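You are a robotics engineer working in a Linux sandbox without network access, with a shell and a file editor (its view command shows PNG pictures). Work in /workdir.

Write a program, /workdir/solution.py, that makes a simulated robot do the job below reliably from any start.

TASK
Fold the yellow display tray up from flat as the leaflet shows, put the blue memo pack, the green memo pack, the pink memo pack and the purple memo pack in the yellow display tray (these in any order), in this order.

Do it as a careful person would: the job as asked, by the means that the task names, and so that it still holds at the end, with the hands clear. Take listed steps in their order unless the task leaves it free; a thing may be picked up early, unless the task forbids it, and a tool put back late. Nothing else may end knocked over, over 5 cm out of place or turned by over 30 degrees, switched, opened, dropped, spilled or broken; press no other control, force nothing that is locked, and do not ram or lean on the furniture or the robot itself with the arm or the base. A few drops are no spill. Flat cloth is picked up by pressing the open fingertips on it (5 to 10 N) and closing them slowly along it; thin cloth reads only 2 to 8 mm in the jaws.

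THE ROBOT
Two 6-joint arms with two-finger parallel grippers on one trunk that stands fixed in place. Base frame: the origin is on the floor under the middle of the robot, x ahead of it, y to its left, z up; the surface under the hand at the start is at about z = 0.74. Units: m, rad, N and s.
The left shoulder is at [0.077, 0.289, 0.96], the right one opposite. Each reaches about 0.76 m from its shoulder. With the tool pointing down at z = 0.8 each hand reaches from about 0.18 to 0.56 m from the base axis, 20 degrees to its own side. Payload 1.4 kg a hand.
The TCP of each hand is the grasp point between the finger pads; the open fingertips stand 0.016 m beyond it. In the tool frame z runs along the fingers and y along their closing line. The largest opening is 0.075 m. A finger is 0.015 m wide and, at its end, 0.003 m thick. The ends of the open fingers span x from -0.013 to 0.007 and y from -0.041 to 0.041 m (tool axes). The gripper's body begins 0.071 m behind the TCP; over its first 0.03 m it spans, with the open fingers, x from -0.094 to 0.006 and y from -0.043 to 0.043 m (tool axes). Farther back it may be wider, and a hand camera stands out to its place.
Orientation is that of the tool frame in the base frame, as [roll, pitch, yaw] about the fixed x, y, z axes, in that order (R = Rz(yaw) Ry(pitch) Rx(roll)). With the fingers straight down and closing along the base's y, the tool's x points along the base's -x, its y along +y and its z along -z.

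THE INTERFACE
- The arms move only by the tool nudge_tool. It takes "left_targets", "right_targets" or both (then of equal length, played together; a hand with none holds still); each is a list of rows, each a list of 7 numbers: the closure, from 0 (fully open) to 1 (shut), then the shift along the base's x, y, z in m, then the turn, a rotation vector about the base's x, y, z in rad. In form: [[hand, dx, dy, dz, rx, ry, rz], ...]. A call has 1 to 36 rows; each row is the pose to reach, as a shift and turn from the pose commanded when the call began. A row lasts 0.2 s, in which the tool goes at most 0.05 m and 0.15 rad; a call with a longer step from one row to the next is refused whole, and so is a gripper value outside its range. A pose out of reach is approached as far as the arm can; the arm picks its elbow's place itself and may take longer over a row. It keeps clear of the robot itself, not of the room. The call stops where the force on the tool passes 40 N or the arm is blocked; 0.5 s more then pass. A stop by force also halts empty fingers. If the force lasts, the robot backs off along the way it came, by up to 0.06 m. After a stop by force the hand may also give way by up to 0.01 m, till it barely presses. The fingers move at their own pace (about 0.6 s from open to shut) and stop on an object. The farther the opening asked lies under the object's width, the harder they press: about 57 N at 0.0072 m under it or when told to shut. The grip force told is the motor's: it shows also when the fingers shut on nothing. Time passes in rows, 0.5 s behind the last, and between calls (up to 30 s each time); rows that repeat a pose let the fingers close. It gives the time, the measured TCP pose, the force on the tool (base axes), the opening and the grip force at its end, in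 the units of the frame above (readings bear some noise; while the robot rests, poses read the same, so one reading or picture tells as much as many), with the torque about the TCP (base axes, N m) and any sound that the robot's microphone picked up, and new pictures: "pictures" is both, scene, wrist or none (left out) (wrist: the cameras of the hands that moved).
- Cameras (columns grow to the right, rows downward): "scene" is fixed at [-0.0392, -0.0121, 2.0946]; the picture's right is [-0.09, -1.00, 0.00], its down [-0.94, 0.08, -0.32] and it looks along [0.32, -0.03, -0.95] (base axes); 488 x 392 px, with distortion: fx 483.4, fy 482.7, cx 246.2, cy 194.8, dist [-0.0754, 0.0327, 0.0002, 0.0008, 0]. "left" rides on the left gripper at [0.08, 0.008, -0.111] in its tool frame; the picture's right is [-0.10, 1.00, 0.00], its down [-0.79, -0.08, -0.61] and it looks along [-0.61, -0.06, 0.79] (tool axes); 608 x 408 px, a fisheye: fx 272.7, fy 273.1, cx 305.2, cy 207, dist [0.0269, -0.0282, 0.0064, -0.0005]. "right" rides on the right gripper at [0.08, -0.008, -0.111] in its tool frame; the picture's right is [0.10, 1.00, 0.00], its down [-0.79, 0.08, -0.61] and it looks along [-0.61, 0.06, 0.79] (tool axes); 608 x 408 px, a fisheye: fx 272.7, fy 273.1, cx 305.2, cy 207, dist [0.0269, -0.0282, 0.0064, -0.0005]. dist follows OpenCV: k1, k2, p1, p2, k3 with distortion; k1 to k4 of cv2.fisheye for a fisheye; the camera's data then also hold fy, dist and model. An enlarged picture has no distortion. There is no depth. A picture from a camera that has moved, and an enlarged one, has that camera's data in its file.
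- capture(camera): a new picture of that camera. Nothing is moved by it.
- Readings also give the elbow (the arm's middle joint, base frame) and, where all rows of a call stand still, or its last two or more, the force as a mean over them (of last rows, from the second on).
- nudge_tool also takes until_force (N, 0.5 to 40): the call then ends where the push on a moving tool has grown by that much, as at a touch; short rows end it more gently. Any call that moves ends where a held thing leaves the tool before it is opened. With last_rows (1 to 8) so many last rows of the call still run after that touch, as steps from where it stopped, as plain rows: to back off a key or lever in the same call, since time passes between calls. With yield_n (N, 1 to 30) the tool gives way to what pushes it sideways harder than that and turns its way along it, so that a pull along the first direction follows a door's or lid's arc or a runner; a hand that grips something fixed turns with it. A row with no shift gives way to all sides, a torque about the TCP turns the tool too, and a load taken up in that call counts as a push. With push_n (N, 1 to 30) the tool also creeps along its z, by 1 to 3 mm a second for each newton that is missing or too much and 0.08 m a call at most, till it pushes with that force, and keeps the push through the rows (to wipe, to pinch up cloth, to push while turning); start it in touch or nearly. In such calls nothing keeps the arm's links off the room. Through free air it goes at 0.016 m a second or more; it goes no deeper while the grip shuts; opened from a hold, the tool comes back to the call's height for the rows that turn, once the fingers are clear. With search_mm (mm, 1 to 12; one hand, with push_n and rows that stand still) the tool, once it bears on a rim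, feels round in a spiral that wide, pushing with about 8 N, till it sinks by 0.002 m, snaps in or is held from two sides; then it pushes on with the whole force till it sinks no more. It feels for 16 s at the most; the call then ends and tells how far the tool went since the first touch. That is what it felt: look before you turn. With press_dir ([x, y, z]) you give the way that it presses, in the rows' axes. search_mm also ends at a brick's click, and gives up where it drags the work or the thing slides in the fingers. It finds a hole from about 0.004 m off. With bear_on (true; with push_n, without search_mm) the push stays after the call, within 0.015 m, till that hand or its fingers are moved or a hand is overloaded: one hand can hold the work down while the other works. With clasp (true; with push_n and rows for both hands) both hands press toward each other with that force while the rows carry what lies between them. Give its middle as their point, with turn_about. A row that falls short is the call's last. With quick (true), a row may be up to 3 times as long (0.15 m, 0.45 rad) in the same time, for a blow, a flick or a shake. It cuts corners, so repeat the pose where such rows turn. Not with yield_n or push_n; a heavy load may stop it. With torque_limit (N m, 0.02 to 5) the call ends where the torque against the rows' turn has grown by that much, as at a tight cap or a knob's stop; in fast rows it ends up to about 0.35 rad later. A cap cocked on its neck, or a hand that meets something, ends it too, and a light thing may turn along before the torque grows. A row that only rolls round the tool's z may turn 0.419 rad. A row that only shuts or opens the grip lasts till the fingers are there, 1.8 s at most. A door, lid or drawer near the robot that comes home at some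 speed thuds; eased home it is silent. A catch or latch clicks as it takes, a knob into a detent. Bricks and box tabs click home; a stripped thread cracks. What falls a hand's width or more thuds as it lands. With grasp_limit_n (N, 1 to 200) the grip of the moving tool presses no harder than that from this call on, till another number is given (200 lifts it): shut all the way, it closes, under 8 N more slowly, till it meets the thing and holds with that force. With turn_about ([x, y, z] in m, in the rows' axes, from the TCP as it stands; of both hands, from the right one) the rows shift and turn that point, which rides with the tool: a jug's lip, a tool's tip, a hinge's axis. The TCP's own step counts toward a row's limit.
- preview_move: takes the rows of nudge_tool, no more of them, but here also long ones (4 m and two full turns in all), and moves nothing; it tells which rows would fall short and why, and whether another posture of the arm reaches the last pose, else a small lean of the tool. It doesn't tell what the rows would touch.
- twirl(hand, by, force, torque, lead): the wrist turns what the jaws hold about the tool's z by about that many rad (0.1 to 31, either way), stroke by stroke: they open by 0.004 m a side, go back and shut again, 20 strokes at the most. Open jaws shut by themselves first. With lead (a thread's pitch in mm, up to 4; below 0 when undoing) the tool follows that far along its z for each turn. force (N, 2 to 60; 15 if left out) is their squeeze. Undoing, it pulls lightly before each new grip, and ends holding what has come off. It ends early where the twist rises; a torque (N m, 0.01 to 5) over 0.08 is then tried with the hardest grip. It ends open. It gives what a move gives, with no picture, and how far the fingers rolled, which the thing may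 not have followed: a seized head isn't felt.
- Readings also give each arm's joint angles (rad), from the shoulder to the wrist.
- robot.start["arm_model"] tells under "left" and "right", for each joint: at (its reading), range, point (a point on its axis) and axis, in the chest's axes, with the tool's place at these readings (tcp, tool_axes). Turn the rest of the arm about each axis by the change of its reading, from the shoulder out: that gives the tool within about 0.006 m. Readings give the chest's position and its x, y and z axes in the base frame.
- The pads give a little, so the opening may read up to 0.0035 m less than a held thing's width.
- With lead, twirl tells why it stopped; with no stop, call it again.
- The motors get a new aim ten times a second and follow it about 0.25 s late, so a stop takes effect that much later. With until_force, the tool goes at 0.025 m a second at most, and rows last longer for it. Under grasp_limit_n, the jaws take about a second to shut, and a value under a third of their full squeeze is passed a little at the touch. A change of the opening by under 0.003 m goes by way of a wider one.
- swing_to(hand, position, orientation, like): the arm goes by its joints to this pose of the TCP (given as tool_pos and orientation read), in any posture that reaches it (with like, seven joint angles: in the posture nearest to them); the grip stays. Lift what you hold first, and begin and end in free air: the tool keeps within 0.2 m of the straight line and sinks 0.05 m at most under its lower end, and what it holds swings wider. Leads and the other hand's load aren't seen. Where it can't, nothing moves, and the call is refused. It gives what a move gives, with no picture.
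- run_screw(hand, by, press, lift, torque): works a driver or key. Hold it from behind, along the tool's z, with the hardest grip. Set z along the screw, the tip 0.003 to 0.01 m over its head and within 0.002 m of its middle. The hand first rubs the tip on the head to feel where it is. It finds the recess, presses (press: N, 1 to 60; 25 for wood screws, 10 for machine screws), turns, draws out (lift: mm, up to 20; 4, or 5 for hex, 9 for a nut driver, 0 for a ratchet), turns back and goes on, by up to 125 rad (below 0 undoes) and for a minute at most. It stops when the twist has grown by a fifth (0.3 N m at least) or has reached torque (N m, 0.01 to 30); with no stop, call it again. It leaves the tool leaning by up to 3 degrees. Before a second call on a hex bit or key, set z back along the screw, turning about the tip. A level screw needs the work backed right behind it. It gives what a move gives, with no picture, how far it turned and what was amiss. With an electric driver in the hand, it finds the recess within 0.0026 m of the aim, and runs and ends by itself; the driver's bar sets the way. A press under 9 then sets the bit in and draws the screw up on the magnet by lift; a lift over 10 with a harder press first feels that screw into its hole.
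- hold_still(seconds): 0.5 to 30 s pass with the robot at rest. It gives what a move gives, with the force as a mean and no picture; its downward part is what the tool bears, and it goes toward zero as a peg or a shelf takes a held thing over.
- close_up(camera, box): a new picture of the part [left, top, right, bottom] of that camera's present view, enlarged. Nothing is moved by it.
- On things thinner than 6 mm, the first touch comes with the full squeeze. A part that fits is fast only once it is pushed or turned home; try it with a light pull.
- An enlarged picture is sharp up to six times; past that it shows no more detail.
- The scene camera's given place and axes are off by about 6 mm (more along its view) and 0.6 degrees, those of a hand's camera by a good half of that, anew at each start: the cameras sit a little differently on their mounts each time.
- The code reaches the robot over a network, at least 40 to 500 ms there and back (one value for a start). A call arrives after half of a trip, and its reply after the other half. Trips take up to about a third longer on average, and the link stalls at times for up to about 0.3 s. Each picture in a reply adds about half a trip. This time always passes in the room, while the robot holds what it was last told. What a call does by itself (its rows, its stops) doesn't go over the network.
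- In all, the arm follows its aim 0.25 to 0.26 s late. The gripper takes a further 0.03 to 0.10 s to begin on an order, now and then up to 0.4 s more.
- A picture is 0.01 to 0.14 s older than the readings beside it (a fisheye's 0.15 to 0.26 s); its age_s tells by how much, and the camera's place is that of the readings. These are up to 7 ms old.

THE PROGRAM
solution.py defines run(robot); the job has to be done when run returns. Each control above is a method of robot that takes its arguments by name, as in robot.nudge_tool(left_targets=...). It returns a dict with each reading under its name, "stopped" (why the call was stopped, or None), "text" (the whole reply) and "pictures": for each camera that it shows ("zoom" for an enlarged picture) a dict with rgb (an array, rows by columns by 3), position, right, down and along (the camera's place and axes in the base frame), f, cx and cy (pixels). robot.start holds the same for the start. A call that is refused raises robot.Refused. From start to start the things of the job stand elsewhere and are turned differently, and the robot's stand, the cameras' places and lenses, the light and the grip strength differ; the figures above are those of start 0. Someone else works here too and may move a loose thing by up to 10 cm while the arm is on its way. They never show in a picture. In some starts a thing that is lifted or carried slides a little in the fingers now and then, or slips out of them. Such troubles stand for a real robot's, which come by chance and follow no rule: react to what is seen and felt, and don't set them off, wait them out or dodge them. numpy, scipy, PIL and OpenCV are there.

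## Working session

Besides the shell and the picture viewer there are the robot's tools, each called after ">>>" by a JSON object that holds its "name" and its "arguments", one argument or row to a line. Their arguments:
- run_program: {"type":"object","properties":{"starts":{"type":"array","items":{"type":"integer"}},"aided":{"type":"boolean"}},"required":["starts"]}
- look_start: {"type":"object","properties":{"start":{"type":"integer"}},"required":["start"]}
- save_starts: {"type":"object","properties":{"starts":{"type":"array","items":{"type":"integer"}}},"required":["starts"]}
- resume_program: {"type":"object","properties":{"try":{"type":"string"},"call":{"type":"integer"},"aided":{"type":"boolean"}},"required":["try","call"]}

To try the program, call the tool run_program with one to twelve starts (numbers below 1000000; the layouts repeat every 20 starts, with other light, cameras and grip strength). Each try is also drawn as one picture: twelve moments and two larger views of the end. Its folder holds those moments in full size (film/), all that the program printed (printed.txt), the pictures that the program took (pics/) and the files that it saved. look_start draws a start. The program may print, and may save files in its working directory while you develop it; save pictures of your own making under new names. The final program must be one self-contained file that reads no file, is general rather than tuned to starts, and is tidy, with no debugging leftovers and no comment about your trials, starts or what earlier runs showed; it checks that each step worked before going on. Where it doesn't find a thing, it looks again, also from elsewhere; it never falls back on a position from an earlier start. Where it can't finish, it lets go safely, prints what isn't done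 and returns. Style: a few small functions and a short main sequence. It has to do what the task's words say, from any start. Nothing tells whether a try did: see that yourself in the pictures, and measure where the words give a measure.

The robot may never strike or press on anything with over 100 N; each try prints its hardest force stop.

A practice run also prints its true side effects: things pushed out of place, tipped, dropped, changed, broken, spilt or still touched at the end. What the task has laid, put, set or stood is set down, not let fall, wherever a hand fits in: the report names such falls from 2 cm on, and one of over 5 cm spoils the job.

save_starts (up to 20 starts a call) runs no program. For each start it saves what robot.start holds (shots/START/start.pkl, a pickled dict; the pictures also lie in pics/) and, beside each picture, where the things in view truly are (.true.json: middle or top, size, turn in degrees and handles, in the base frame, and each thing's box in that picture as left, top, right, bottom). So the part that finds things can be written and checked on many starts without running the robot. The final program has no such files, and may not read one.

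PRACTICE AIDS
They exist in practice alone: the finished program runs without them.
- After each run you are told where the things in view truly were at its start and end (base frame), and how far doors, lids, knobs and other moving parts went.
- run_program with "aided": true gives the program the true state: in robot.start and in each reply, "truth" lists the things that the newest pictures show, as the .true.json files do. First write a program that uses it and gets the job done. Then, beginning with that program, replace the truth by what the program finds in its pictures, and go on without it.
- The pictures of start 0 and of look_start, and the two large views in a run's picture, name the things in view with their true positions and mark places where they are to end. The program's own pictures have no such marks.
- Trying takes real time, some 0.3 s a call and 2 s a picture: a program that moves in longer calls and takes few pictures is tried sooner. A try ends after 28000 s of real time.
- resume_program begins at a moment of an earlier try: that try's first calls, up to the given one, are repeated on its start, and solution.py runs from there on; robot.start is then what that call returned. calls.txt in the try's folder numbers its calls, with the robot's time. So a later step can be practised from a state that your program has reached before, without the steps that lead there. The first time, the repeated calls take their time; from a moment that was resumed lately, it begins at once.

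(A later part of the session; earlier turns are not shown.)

View /workdir/v/a.png

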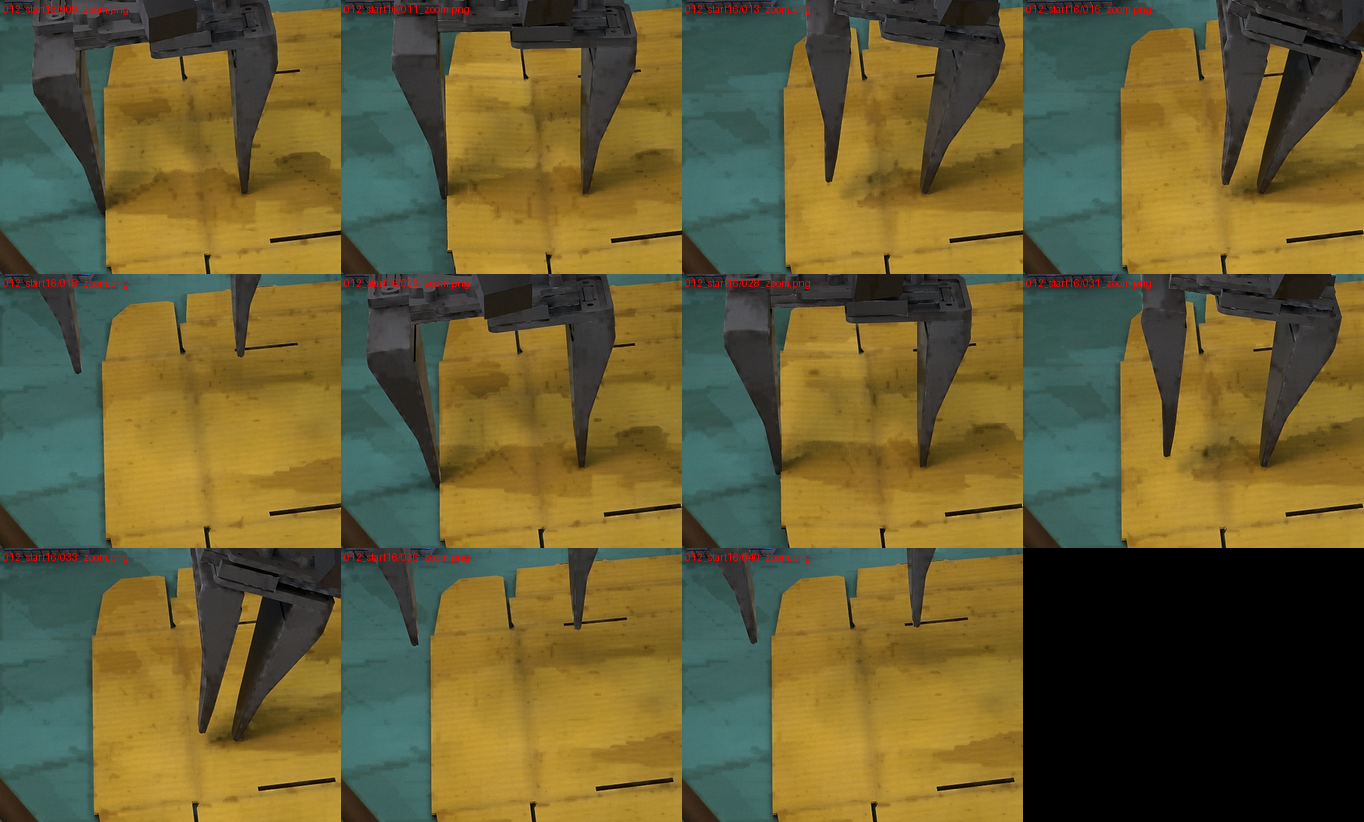

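```bash
cd /workdir && ls && cat kin.py cam.py fit0.py coll.py
```

```text
ba.py
build.sh
cam.py
coll.py
dry.py
exp.py
fit0.py
fr.py
kin.py
lib.py
mont.py
pics
rect.py
runs
shots
show.sh
solution.py
start0
t1.py
tab.py
v
import numpy as np
from scipy.spatial.transform import Rotation as Rot
JI=[0,1,3,4,5,6]
def rot(v): return Rot.from_rotvec(v).as_matrix()
def rvec(R): return Rot.from_matrix(R).as_rotvec()
def pose(p,R):
    T=np.eye(4);T[:3,:3]=R;T[:3,3]=p;return T
def ortho(R):
    U,_,V=np.linalg.svd(R);return U@V
DOWN=np.diag([-1.,1,-1])
class Chain:
    def __init__(s,start,side):
        m=start['arm_model'][side]; c=np.array([0,0,0.96])
        s.q0=np.array(m['at'])[JI]; s.rng=np.array(m['range'])[JI]
        s.pt=np.array(m['point'])[JI]+c; a=np.array(m['axis'])[JI]; s.ax=a/np.linalg.norm(a,axis=1)[:,None]
        s.T0=pose(np.array(m['tcp'])+c,ortho(np.array(m['tool_axes']).T))
    def fk(s,q,full=False):
        T=np.eye(4);P=[];A=[];L=[]
        for i in range(6):
            P.append(T[:3,:3]@s.pt[i]+T[:3,3]);A.append(T[:3,:3]@s.ax[i])
            R=rot(s.ax[i]*(q[i]-s.q0[i])); T=T@pose(s.pt[i]-R@s.pt[i],R);L.append(T)
        T=T@s.T0
        if not full: return T
        P=np.array(P);A=np.array(A)
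        return T,np.vstack([np.cross(A,T[:3,3]-P).T,A.T]),P,A
    def ik(s,G,q):
        q=np.array(q,float)
        for _ in range(40):
            T,J,_,_=s.fk(q,True)
            e=np.r_[G[:3,3]-T[:3,3],rvec(G[:3,:3]@T[:3,:3].T)]
            if np.abs(e).max()<1e-6: break
            d=np.linalg.solve(J.T@J+1e-6*np.eye(6),J.T@e)
            q=np.clip(q+d*min(1,0.4/np.abs(d).max()),s.rng[:,0],s.rng[:,1])
        return q,np.abs(e).max()<1e-4
def read_pose(r,side): return pose(r[side+'_tool_pos'],Rot.from_euler('xyz',r[side+'_orientation']).as_matrix())
import numpy as np, cv2, json
from PIL import Image
def load(path):
    p=json.load(open(path.replace('.png','.json')))
    p={k:(np.array(v) if isinstance(v,list) else v) for k,v in p.items()}
    p['rgb']=np.array(Image.open(path).convert('RGB'))
    return p
def axes(p):
    R=np.array([p['right'],p['down'],p['along']],float).T
    U,_,V=np.linalg.svd(R); return U@V
def pix(p,Q):
    m=p.get('model'); f=p['f']; fy=p.get('fy',f)
    x,y,z=Q[...,0],Q[...,1],Q[...,2]
    if m=='fisheye':
        r=np.hypot(x,y)+1e-12; t=np.arctan2(r,z); k=p['dist']; t2=t*t
        s=t*(1+t2*(k[0]+t2*(k[1]+t2*(k[2]+t2*k[3]))))/r
        a,b=x*s,y*s
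    else:
        a,b=x/z,y/z
        if m=='radial':
            k1,k2,p1,p2,k3=p['dist']; r2=a*a+b*b; s=1+r2*(k1+r2*(k2+r2*k3))
            a,b=a*s+2*p1*a*b+p2*(r2+2*a*a), b*s+p1*(r2+2*b*b)+2*p2*a*b
    return np.stack([p['cx']+f*a,p['cy']+fy*b],-1)
def proj(p,P):
    return pix(p,(np.asarray(P,float)-p['position'])@axes(p))
from cam import *
from kin import *
import pickle,sys
from scipy.ndimage import map_coordinates
Q=np.array([(147.5,0),(147.5,115.7),(145,115.7),(140.6,186.5),(130,210.2),(106.7,210.2),(102.7,206.4),(102.7,170)])/1e3
Q2=np.array([(96.7,170),(93.7,219.6),(70,219.6)])/1e3
Q3=np.array([(35,219.6),(0,219.6)])/1e3
S=np.array([(34.5,109.5),(34.5,114.3),(71.4,114.3),(71.4,109.5),(34.5,109.5)])/1e3
def outline(step=0.005):
    P=[];N=[];ID=[];k=0
    for L in(Q,Q2,Q3,S):
        for a,b in zip(L[:-1],L[1:]):
            k+=1
            l=np.linalg.norm(b-a); t=(b-a)/l; n=np.array([t[1],-t[0]]); m=max(1,int(l/step))
            if l<0.004: continue
            for f in (np.arange(m)+.5)/m:
                for s in([1,1],[1,-1],[-1,1],[-1,-1]):
                    P.append([*((a+f*(b-a))*s),0.003]);N.append([*(n*s),0]);ID.append(k)
    return np.array(P),np.array(N),np.array(ID)
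OP,ON,OID=outline()
def to(T,P): return P@T[:3,:3].T+T[:3,3]
def edges(p,M,reach):
    im=p['rgb'].astype(np.float32)
    C=to(M,OP); a=pix(p,C); t=pix(p,to(M,OP+np.cross([0,0,1],ON)*1e-3))-a; o=pix(p,to(M,OP+ON*1e-3))-a
    n=np.c_[t[:,1],-t[:,0]]; n/=np.linalg.norm(n,axis=1)[:,None]; n*=np.sign((n*o).sum(1))[:,None]
    s=np.arange(-reach-4,reach+4.1,0.5); X=a[:,None]+s[None,:,None]*n[:,None]
    r,g,b=[map_coordinates(im[...,c],[X[...,1],X[...,0]],order=1,cval=np.nan) for c in range(3)]
    yel=((r-b)/(r+b+20)>0.35)&(r>g); teal=((g-r)/(g+r+10)>0.08)
    gr=(r[:,6:-10]-r[:,10:-6])/(r[:,2:-14]+20)
    ok=yel[:,2:-14]&(teal[:,16:]|teal[:,12:-4])
    sc=np.nan_to_num(np.where(ok,gr,0)); j=sc.argmax(1).clip(1,gr.shape[1]-2); i=np.arange(len(j))
    y0,y1,y2=gr[i,j-1],gr[i,j],gr[i,j+1]
    d=r[:,6:-10]-r[:,10:-6]; y0,y1,y2=d[i,j-1],d[i,j],d[i,j+1]
    off=np.clip(0.5*(y0-y2)/(y0-2*y1+y2-1e-6),-1,1)
    good=(sc[i,j]>0.15)&np.isfinite(off)&(C[:,2]>0.01)
    e=a+(s[8:-8][j]+off*.5)[:,None]*n
    return np.where(good)[0],e[good],n[good]
def delta(x): return pose(x[:3],rot(x[3:]))
from scipy.optimize import least_squares
def fit(p,M):
    for reach in(30,20,10,5,3):
        i,e,n=edges(p,M,reach)
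        if len(i)<20: return None
        f=lambda x:((pix(p,to(delta(x)@M,OP[i]))-e)*n).sum(1)
        s=least_squares(lambda x:np.r_[f(x),x[:3]*30*reach,x[3:]*3*reach],np.zeros(6),loss='cauchy',f_scale=reach/6)
        M=delta(s.x)@M; res=s.fun[:-6]
    cov=np.linalg.inv(s.jac[:-6].T@s.jac[:-6]+1e-6*np.eye(6))
    return M,i,e,n,res,np.sqrt(np.diag(cov))
def tray_truth(tr):
    T={t['name'][20:]:t for t in tr if 'tray' in t['name']}
    c=np.array(T['']['centre']); num=0
    for n,t in T.items():
        if 'inner' in n or 'top' in n or 'outer' in n:
            for k in('centre','pivot'):
                d=np.array(t[k])-c; num+=complex(d[0],d[1])*(-1j if 'left' in n else 1j)
    return pose([c[0],c[1],0.74],rot([0,0,np.angle(num)]))
if __name__=='__main__':
    np.set_printoptions(precision=1,suppress=True,linewidth=200)
    st,log=pickle.load(open(sys.argv[1]+'/log.pkl','rb'))
    W=tray_truth(st['truth']); out=[]
    for l in log:
        r=l['r'];side=l['side']
        if side not in r.get('pictures',{}): continue
        p=r['pictures'][side]; Tc=pose(p['position'],axes(p))
        c=[t['centre'] for t in r['truth'] if t['name']=='yellow display tray']
        if c and np.abs(np.array(c[0][:2])-W[:2,3]).max()>0.0015: print('moved',r['clock']); W=tray_truth(r['truth'])
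        F=fit(p,np.linalg.inv(Tc)@W)
        if F is None: continue
        M,i,e,n,res,sd=F
        Tt=W@np.linalg.inv(M); Tr=read_pose(r,side); Ttool=Tt@np.linalg.inv(Tc)@Tr
        q=np.array(r[side+'_joint angles'])[JI]
        if len(sys.argv)>2: print(side[0],len(i),round(np.median(np.abs(res)),2),(Ttool[:3,3]-Tr[:3,3])*1e3,np.degrees(rvec(Ttool[:3,:3]@Tr[:3,:3].T)),'dq',np.degrees(Chain(st,side).ik(Ttool,q)[0]-q),'sd',round(sd[:3].max()*1e3,1))
        out.append(dict(side=side,q=q,Tr=Tr,Tt=Tt,Tc=Tc,i=i,e=e,n=n,res=res,p={k:v for k,v in p.items() if k!='rgb'},W=W,F=np.r_[r[side+'_contact_force'],r[side+'_torque']],cmd=l['cmd'],prev=l['prev'],sd=sd))
    pickle.dump((st,out),open(sys.argv[1]+'/fits.pkl','wb'))
def balls(ch,q,width=0.0):
    T,J,P,A=ch.fk(q,True); w=width*500
    B=[(0,s*(w+3),8,7) for s in(1,-1)]+[(-14,s*(w+4),-16,17) for s in(1,-1)]+[(x,s*(w+8),-52,18) for s in(1,-1) for x in(-8,-44,-80)]
    B+=[(x,y,-80,17) for x in(-6,-44,-82) for y in(-32,0,32)]+[(-82,0,-102,18)]+[(-44,0,z,31) for z in(-105,-135,-165,-185)]
    B+=[(x,0,-125,10) for x in(5,30,55)]+[(92,0,-126,27)]
    B=np.array(B,float)/1e3; C=list(B[:,:3]@T[:3,:3].T+T[:3,3]); r=list(B[:,3])
    w0=T[:3,:3]@[-0.044,0,-0.168]+T[:3,3]; out=A[4]*np.sign(A[4]@(P[4]-w0))
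    C+=[w0+out*0.066,(P[3]+w0)/2+out*0.04,P[3]+A[3]*0.015,P[3]-A[3]*0.015]; r+=[0.036,0.033,0.036,0.036]
    d=P[3]-P[2]; up=np.cross(d,A[3]);up/=np.linalg.norm(up); e=P[2]+up*0.058+d*0.057
    for f in np.linspace(0,0.85,6): C.append(e+(P[3]-e)*f); r.append(0.038)
    for f in np.linspace(0,1,6): C.append(P[1]+(P[2]-P[1])*f); r.append(0.042)
    return np.array(C),np.array(r)
def gap(a,b,who=False):
    D=np.linalg.norm(a[0][:,None]-b[0][None],axis=2)-a[1][:,None]-b[1][None]
    return (D.min(),np.unravel_index(D.argmin(),D.shape)) if who else D.min()
```

```bash
cd /workdir && cat lib.py exp.py build.sh show.sh dry.py mont.py; ls runs runs/012*
```

```text
import pickle, cv2
from scipy.ndimage import map_coordinates
from scipy.optimize import least_squares
np.set_printoptions(precision=1,suppress=True,linewidth=200)
LOG=open('log.txt','w')
def say(*a): print(*a,file=LOG,flush=True)
KP=np.array([80,80,80,10,10,10.])
TIP=0.016
def mm(*a): return np.array(a,float)/1e3
class Arm(Chain):
    def __init__(s,robot,name):
        Chain.__init__(s,robot.start,name); s.robot=robot; s.name=name; s.sg=1 if name=='left' else -1
        s.cmd=read_pose(robot.start,name); s.read(robot.start); s.off=np.zeros(6); s.grip=1-s.width/0.075
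        s.scale=np.ones(6); s.way=np.zeros(6); s.goal=s.fk(s.q); s.force=np.zeros(3); s.qd=s.q.copy(); s.qc=s.q.copy()
    def read(s,r):
        s.T=read_pose(r,s.name); s.q=s.ik(s.T,np.array(r[s.name+'_joint angles'])[JI])[0]
        s.F=np.array(r.get(s.name+'_mean force',r[s.name+'_contact_force'])); s.width=r[s.name+'_grip_width']
    def true(s): return s.fk(s.q+s.off)
    def play(s,q):
        T,J,P,A=s.fk(q,True); r=np.linalg.norm((P[3]-P[0])[:2])
        return np.array([7,2+62*r,17,18,21,14])*1e-3
    def rows(s,path):
        out=[];qp=s.q.copy();q=s.q+s.off;s.qs=[];bad=0
        for G,g,F in path:
            q,ok=s.ik(G,q)
            if not ok and not bad: bad=1;say('  IK short',s.name,G[:3,3]*1e3,np.degrees(q))
            qd=q-s.off; mv=np.abs(qd-qp)>0.0015; s.way[mv]=np.sign(qd-qp)[mv]; qp[mv]=qd[mv]
            J=s.fk(q,True)[1]
            qc=qd+s.way*s.play(qd)*s.scale+np.array([0,-4,-3,1,0,0])*1e-3+J[:3].T@F/KP
            C=s.fk(np.clip(qc,s.rng[:,0]+.01,s.rng[:,1]-.01)); out.append((C,g)); s.qs.append((qc,0.075*(1-g)))
        s.goal,s.grip,s.force=path[-1]; s.qd=qd; s.qc=qc
        return out
def between(A,B,f,pt=np.zeros(3)):
    R=rot(rvec(B[:3,:3]@A[:3,:3].T)*f)@A[:3,:3]
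    return pose(to(A,pt)*(1-f)+to(B,pt)*f-R@pt,R)
def expand(arm,keys,step,turn=0.09):
    A,g0,F0=arm.goal,arm.grip,arm.force; out=[]
    for k in keys:
        if not isinstance(k,tuple): k=(k,)
        B=k[0]; g=k[1] if len(k)>1 and k[1] is not None else g0; F=np.array(k[2],float) if len(k)>2 else np.zeros(3)
        n=int(max(np.linalg.norm((B-A)[:3,3])/step,np.linalg.norm(rvec(B[:3,:3]@A[:3,:3].T))/turn,np.linalg.norm(F-F0)/3,abs(g-g0)*0.04/step))+1
        out+=[(between(A,B,i/n),g0+(g-g0)*i/n,F0+(F-F0)*i/n) for i in range(1,n+1)]
        A,g0,F0=B,g,F
    return out
def move(plans,step=0.025,pics=None,learn=False,**kw):
    paths={a:a.rows(expand(a,k,step)) for a,k in plans.items()}
    n=max(len(p) for p in paths.values())
    for a,p in paths.items(): p+=[p[-1]]*(n-len(p))
    gs=[gap(*[balls(a,*(a.qs[min(i,len(a.qs)-1)] if a in paths else (a.qc,a.width))) for a in ARMS],True) for i in range(n)]
    i=int(np.argmin([g[0] for g in gs]))
    if gs[i][0]<0.01: say('  GAP',round(gs[i][0]*1e3),*map(int,gs[i][1]),'row',i,'of',n)
    fine={a:[] for a in paths}; last={a:a.cmd for a in paths}
    for i in range(n):
        m=max(int(max(np.linalg.norm((p[i][0]-last[a])[:3,3])/0.048,np.linalg.norm(rvec(p[i][0][:3,:3]@last[a][:3,:3].T))/0.125))+1 for a,p in paths.items())
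        for a,p in paths.items(): fine[a]+=[(between(last[a],p[i][0],j/m),p[i][1]) for j in range(1,m+1)]; last[a]=p[i][0]
    for a in fine: fine[a]+=[fine[a][-1]]*2
    n=len(fine[a]); q0={a:a.q for a in fine}
    for i in range(0,n,36):
        args={a.name+'_targets':[[float(np.clip(g,0,1)),*map(float,(C-a.cmd)[:3,3]),*map(float,rvec(C[:3,:3]@a.cmd[:3,:3].T))] for C,g in p[i:i+36]] for a,p in fine.items()}
        if pics and i+36>=n: args['pictures']=pics
        r=a.robot.nudge_tool(**args,**kw)
        for a,p in fine.items(): a.cmd=p[i:i+36][-1][0]
        for a in ARMS: a.read(r)
        extra=[l for l in r['text'].split('\n') if not l.startswith(('clock','left_','right_','chest','left joints','right joints'))]
        if extra or r['stopped']: say('  !!',r['clock'],r['stopped'],extra)
        if r['stopped'] or 'out of reach' in r['text']: raise RuntimeError('short')
    if learn:
        for a in fine:
            e=(a.qd-a.q)*a.way/a.play(a.q); k=np.abs(a.q-q0[a])>0.01
            a.scale[k]=np.clip(a.scale+0.3*np.clip(e,-.5,.5),0.3,2.5)[k]
    if 'truth' in r and pics: note(r)
    return r
ARMS=[];ST={}
def note(r):
    T={t['name'][20:]:t for t in r['truth'] if 'tray' in t['name']}
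    ST['ang']={''.join(w[0] for w in n.split()):t['now'] for n,t in T.items() if 'now' in t}
    if '' in T: ST['c']=T['']
def status(tag=''):
    c=ST['c']; say(tag,'tray',c['centre'],c['yaw'],c['tilt'],{k:round(v) for k,v in sorted(ST['ang'].items()) if abs(v)>0.4})
def hand(W,p,yaw=0,lean=(0,0),pt=(0,0,16)):
    "p mm in tray frame; lean: degrees the body leans toward +u,+v"
    R=rot(np.radians([-lean[1],lean[0],0]))@rot([0,0,np.radians(yaw)])@DOWN
    return W@pose(mm(*p)-R@mm(*pt),R)
def where(a,W,pt=(0,0,16)): return to(np.linalg.inv(W)@a.true(),mm(*pt))*1e3
def look(a,W,r=None):
    if 'fake' in ST: return
    r=r or a.robot.capture(camera=a.name); p=r['pictures'][a.name]
    if 'truth' in r: note(r)
    X=np.linalg.inv(a.T)@pose(p['position'],axes(p)); F=fit(p,np.linalg.inv(a.true()@X)@W)
    if F is None: say('no fit');return
    b=where(a,W); Tt=W@np.linalg.inv(F[0])@np.linalg.inv(X)
    rng=a.rng; a.rng=rng+[-.3,.3]; a.off=a.ik(Tt,a.q)[0]-a.q; a.rng=rng
    say('  look',a.name,len(F[1]),np.median(np.abs(F[4])).round(2),'sd',(F[5][:3].max()*1e3).round(1),b,'->',where(a,W))
def zoom(robot,P,half=45):
    if 'fake' in ST: return
    p=robot.start['pictures']['scene'];x,y=proj(p,P)
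    r=robot.close_up(camera='scene',box=[int(x-half),int(y-half*.8),int(x+half),int(y+half*.8)])
    if 'truth' in r: note(r)
    return r
def setup(robot):
    L,R=Arm(robot,'left'),Arm(robot,'right');ARMS[:]=[L,R];note(robot.start)
    return L,R,tray_truth(robot.start['truth'])
def run(robot):
    L,R,W=setup(robot)
    def K(u,z,w,lean,f=0,g=None): return (hand(W,(u,-50,z),90,(lean,-3),(0,-w/2-1.5,16)),1-w/75 if g is None else g,(0,0,-f))
    def rep(t):
        w=R.width*500+1.5;say(t,where(R,W,(0,w,16)),where(R,W,(0,-w,16)),R.F,R.width,r['right_gripper_force']); z=zoom(robot,P,42);status(); return z
    P=to(W,mm(-115,-50,15))
    move({L:[hand(W,(-100,300,200))],R:[K(-75,30,75,-3)]},learn=True)
    for press,sq in((22,10),(28,16)):
        look(R,W)
        move({R:[K(-75,12,75,-3)]},0.01,learn=True)
        look(R,W)
        r=move({R:[K(-75,3,75,-2),K(-75,3,75,-2,press)]},0.005)
        R.grip=1
        r=move({R:[K(-77,3,68,-2,press,1)]*6},0.002,grasp_limit_n=sq);rep('shut')
        w=R.width*1e3; u=where(R,W,(0,-w/2-1.5,16))[0]
        r=move({R:[K(u,3,w,8,press,1)]},0.005);rep('8')
        r=move({R:[K(u,3,w,18,press,1)]},0.005);rep('18')
        r=move({R:[K(u,3,w,27,press,1)]},0.005);rep('27')
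        r=move({R:[K(u,3,75,25,press/3),K(u,8,75,25),K(-75,60,75,0)]},0.01,grasp_limit_n=200);z=rep('up')
        W=tray_truth(robot.capture(camera='scene')['truth'])
    robot.hold_still(seconds=20);rep('wait')
(cat kin.py; sed -n '/^def axes/,$p' cam.py; echo "from scipy.ndimage import map_coordinates"; sed -n '/^Q=np/,/^if __name__/p' fit0.py | sed '$d'; cat coll.py lib.py exp.py) > solution.py
D=$(ls -d runs/* | tail -1); cat $D/log.txt; rm -f v/a.png; python3 mont.py v/a.png ${1:-4} ${2:-0.8} $D/pics/*zoom.png
import sys,json,pickle,os
src=open('solution.py').read(); os.chdir('v'); exec(src); os.chdir('..')
n=int(sys.argv[1])%20
class Fake:
    fake=1
    def __init__(s):
        s.start=pickle.load(open(f'shots/{n}/start.pkl','rb')); s.start['truth']=json.load(open(f'shots/{n}/pics/000_scene.true.json'))['things']; s.r=dict(s.start,text='clock')
    def nudge_tool(s,**kw):
        for a in ARMS:
            T=a.fk(a.qd); s.r[a.name+'_tool_pos']=T[:3,3]; s.r[a.name+'_orientation']=Rot.from_matrix(T[:3,:3]).as_euler('xyz'); s.r[a.name+'_joint angles']=np.insert(a.qd,2,0); s.r[a.name+'_grip_width']=0.075*(1-a.grip)
        return s.r
    def hold_still(s,**kw): return s.r
    def capture(s,**kw): return s.r
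ST['fake']=1;run(Fake())
L=open('v/log.txt').read().split('\n')
print('\n'.join(l+'   <- '+L[i+1][:30] for i,l in enumerate(L) if 'GAP' in l or 'IK' in l) or 'dry ok')
import sys
from PIL import Image, ImageDraw
def mont(out,files,cols,scale=1.0):
    ims=[Image.open(f).convert('RGB') for f in files]
    ims=[i.resize((int(i.width*scale),int(i.height*scale)),Image.LANCZOS) for i in ims]
    w=max(i.width for i in ims);h=max(i.height for i in ims)
    W=Image.new('RGB',(w*cols,h*((len(ims)+cols-1)//cols)))
    for j,i in enumerate(ims):
        ImageDraw.Draw(i).text((3,3),'/'.join(files[j].split('/')[-3::2]),fill=(255,0,0))
        W.paste(i,((j%cols)*w,(j//cols)*h))
    W.save(out)
if __name__=='__main__':
    mont(sys.argv[1],sys.argv[4:],int(sys.argv[2]),float(sys.argv[3]))
runs:
002_start0
003_start16
004_start10
004_start2
005_start2
006_start16
007_start16
008_start16
009_start16
010_start16
011_start16
012_start16

runs/012_start16:
calls.txt
film
film.png
log.txt
pics
printed.txt
solution.py
```

View /workdir/start0/pics/000_scene.png

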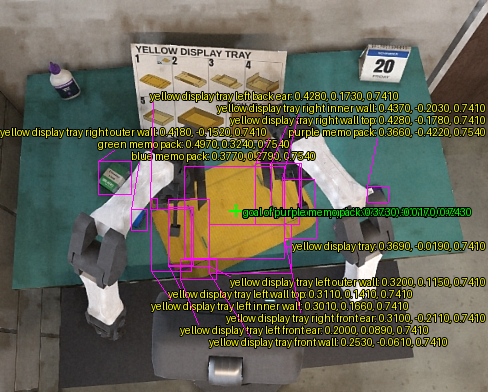

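```bash
cd /workdir && ls v pics runs/002_start0/pics runs/012_start16/pics | head -120; cat runs/012_start16/log.txt; cat shots/16/pics/000_scene.true.json | head -c 3000
```

```text
pics:

runs/002_start0/pics:
000_left.json
000_left.png
000_right.json
000_right.png
000_scene.json
000_scene.png
001_left.json
001_left.png
001_right.json
001_right.png
001_scene.json
001_scene.png
002_zoom.json
002_zoom.png
003_zoom.json
003_zoom.png
004_zoom.json
004_zoom.png
005_zoom.json
005_zoom.png
006_zoom.json
006_zoom.png
007_zoom.json
007_zoom.png
008_zoom.json
008_zoom.png
009_zoom.json
009_zoom.png
010_scene.json
010_scene.png

runs/012_start16/pics:
000_left.json
000_left.png
000_right.json
000_right.png
000_scene.json
000_scene.png
002_right.json
002_right.png
005_right.json
005_right.png
009_zoom.json
009_zoom.png
011_zoom.json
011_zoom.png
013_zoom.json
013_zoom.png
016_zoom.json
016_zoom.png
018_zoom.json
018_zoom.png
019_scene.json
019_scene.png
020_right.json
020_right.png
022_right.json
022_right.png
026_zoom.json
026_zoom.png
028_zoom.json
028_zoom.png
031_zoom.json
031_zoom.png
033_zoom.json
033_zoom.png
036_zoom.json
036_zoom.png
037_scene.json
037_scene.png
040_zoom.json
040_zoom.png

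v:
a.png
all0.png
all1.png
b.png
log.txt
r008.png
r009.png
  look right 156 0.11 sd 0.8 [-115.3  -50.8   27. ] -> [-116.2  -53.7   22.2]
  look right 156 0.1 sd 0.8 [-113.7  -51.7    9.9] -> [-113.1  -51.     9.8]
shut [-148.   -53.1   -0.3] [-78.8 -53.4   1.7] [-1.4  0.7 15.5] 0.0662 7.6
 tray [0.445, 0.047, 0.741] -110.0 0 {}
8 [-147.5  -53.4    6.9] [-79.  -53.3   0.4] [-5.9 -0.7 22.8] 0.0658 9.9
 tray [0.445, 0.047, 0.741] -110.0 0 {'fw': 9}
18 [-126.6  -52.4   13.3] [-80.7 -51.7   0.5] [-4.2 -1.9 22.7] 0.0446 0.0
 tray [0.444, 0.048, 0.741] -110.0 0 {}
27 [-103.6  -49.7    9.5] [-83.9 -49.1   1.1] [-2.7 -3.  21.3] 0.0184 0.0
 tray [0.442, 0.049, 0.741] -110.0 0 {}
up [-154.   -48.    61.2] [-76.  -48.   61.4] [ 4.3  5.6 -0.9] 0.075 0.2
 tray [0.445, 0.048, 0.741] -110.0 0 {}
  look right 180 0.15 sd 1.2 [-112.5  -49.1   61.3] -> [-114.5  -50.    60.9]
  look right 157 0.16 sd 0.8 [-113.2  -50.5    9.8] -> [-111.4  -49.7    9.5]
shut [-149.5  -55.2   -2.1] [-79.  -55.2  -0.3] [ 0.3  3.7 23. ] 0.0675 13.3
 tray [0.442, 0.049, 0.741] -110.0 0 {}
8 [-148.6  -53.7    4.4] [-78.7 -53.7  -1.1] [-6.6  0.1 28.4] 0.0672 14.7
 tray [0.442, 0.049, 0.741] -110.0 0 {'fw': 8}
18 [-126.1  -53.5   11.2] [-79.5 -52.8  -0.8] [-3.9 -0.7 28.6] 0.0451 0.0
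 tray [0.442, 0.049, 0.741] -110.0 0 {}
27 [-99.1 -50.4   6.2] [-82.7 -49.8  -0.4] [-1.8 -2.3 27.2] 0.0147 0.1
 tray [0.44, 0.051, 0.741] -110.0 0 {}
up [-153.5  -48.2   61.2] [-75.5 -48.1  61.1] [ 4.1  5.  -0.4] 0.075 0.0
 tray [0.439, 0.052, 0.741] -110.0 0 {}
wait [-146.5  -49.9   61.2] [-68.5 -49.8  61.1] [ 4.1  5.  -0.4] 0.075 0.0
 tray [0.439, 0.052, 0.741] -110.0 0 {}
{"time_s": 0.0, "things": [{"name": "yellow display tray", "centre": [0.447, 0.046, 0.741], "size": [0.236, 0.198, 0.003], "yaw": -110.0, "tilt": 0, "foot_top_z": [0.74, 0.743], "box": [140, 215, 247, 267]}, {"name": "blue memo pack", "centre": [0.389, 0.402, 0.754], "size": [0.056, 0.085, 0.027], "yaw": 148.0, "tilt": 0, "foot_top_z": [0.74, 0.767], "box": [93, 187, 121, 206]}, {"name": "yellow display tray inside", "top": [0.451, 0.045, 0.743], "size": [0.192, 0.171], "yaw": -110.0}, {"name": "green memo pack", "centre": [0.572, 0.364, 0.754], "size": [0.056, 0.085, 0.027], "yaw": 176.0, "tilt": 0, "foot_top_z": [0.74, 0.767], "box": [159, 179, 189, 198]}, {"name": "pink memo pack", "centre": [0.42, -0.288, 0.754], "size": [0.056, 0.085, 0.027], "yaw": 175.0, "tilt": 0, "foot_top_z": [0.74, 0.767], "box": [247, 281, 305, 328]}, {"name": "purple memo pack", "centre": [0.597, -0.352, 0.754], "size": [0.056, 0.085, 0.027], "yaw": 61.0, "tilt": 0, "foot_top_z": [0.74, 0.767], "box": [353, 271, 412, 304]}, {"name": "yellow display tray left front ear", "centre": [0.387, 0.238, 0.741], "handles": [[0.405, 0.276, 0.741]], "moves": "turns", "axis": [0.94, -0.34, 0.0], "pivot": [0.369, 0.197, 0.741], "now": 0.0, "shut_open": [90.0, 0.0], "box": [120, 211, 138, 226]}, {"name": "yellow display tray front wall", "centre": [0.331, 0.088, 0.741], "moves": "turns", "axis": [0.34, 0.94, 0.0], "pivot": [0.354, 0.08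, 0.741], "now": 0.0, "shut_open": [90.0, 0.0], "box": [119, 223, 146, 270]}, {"name": "yellow display tray right front ear", "centre": [0.278, -0.063, 0.741], "handles": [[0.267, -0.103, 0.741]], "moves": "turns", "axis": [-0.94, 0.34, 0.0], "pivot": [0.291, -0.02, 0.741], "now": 0.0, "shut_open": [90.0, 0.0], "box": [122, 266, 147, 294]}, {"name": "yellow display tray right inner wall", "centre": [0.38, -0.139, 0.741], "handles": [[0.375, -0.153, 0.741]], "moves": "turns", "axis": [-0.94, 0.34, 0.0], "pivot": [0.388, -0.116, 0.741], "now": 0.0, "shut_open": [90.0, 0.0], "box": [150, 267, 259, 294]}, {"name": "yellow display tray right wall top", "centre": [0.389, -0.113, 0.741], "moves": "turns", "axis": [-0.94, 0.34, 0.0], "pivot": [0.39, -0.11, 0.741], "now": 0.0, "shut_open": [90.0, 0.0], "box": [150, 265, 253, 281]}, {"name": "yellow display tray right outer wall", "centre": [0.398, -0.088, 0.741], "moves": "turns", "axis": [-0.94, 0.34, 0.0], "pivot": [0.407, -0.065, 0.741], "now": 0.0, "shut_open": [90.0, 0.0], "box": [146, 255, 255, 280]}, {"name": "yellow display tray left outer wall", "centre": [0.495, 0.181, 0.741], "moves": "turns", "axis": [0.94, -0.34, 0.0], "pivot": [0.487, 0.158, 0.741], "now": 0.0, "shut_open": [90.0, 0.0], "box": [138, 209, 221, 223]}, {"name": "yellow display tray left wall top", "centre": [0.505, 0.206, 0.741], "moves": "turns", "axis": [0.94, -0.34, 0.0], "pivot": [0.503, 0.203, 0.741], "now": 0.0, "shut_open": [90.0, 0.0], "box": [140, 208, 216, 216]}, {"name": "yellow display tray left inner wall", "centre": [0
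```

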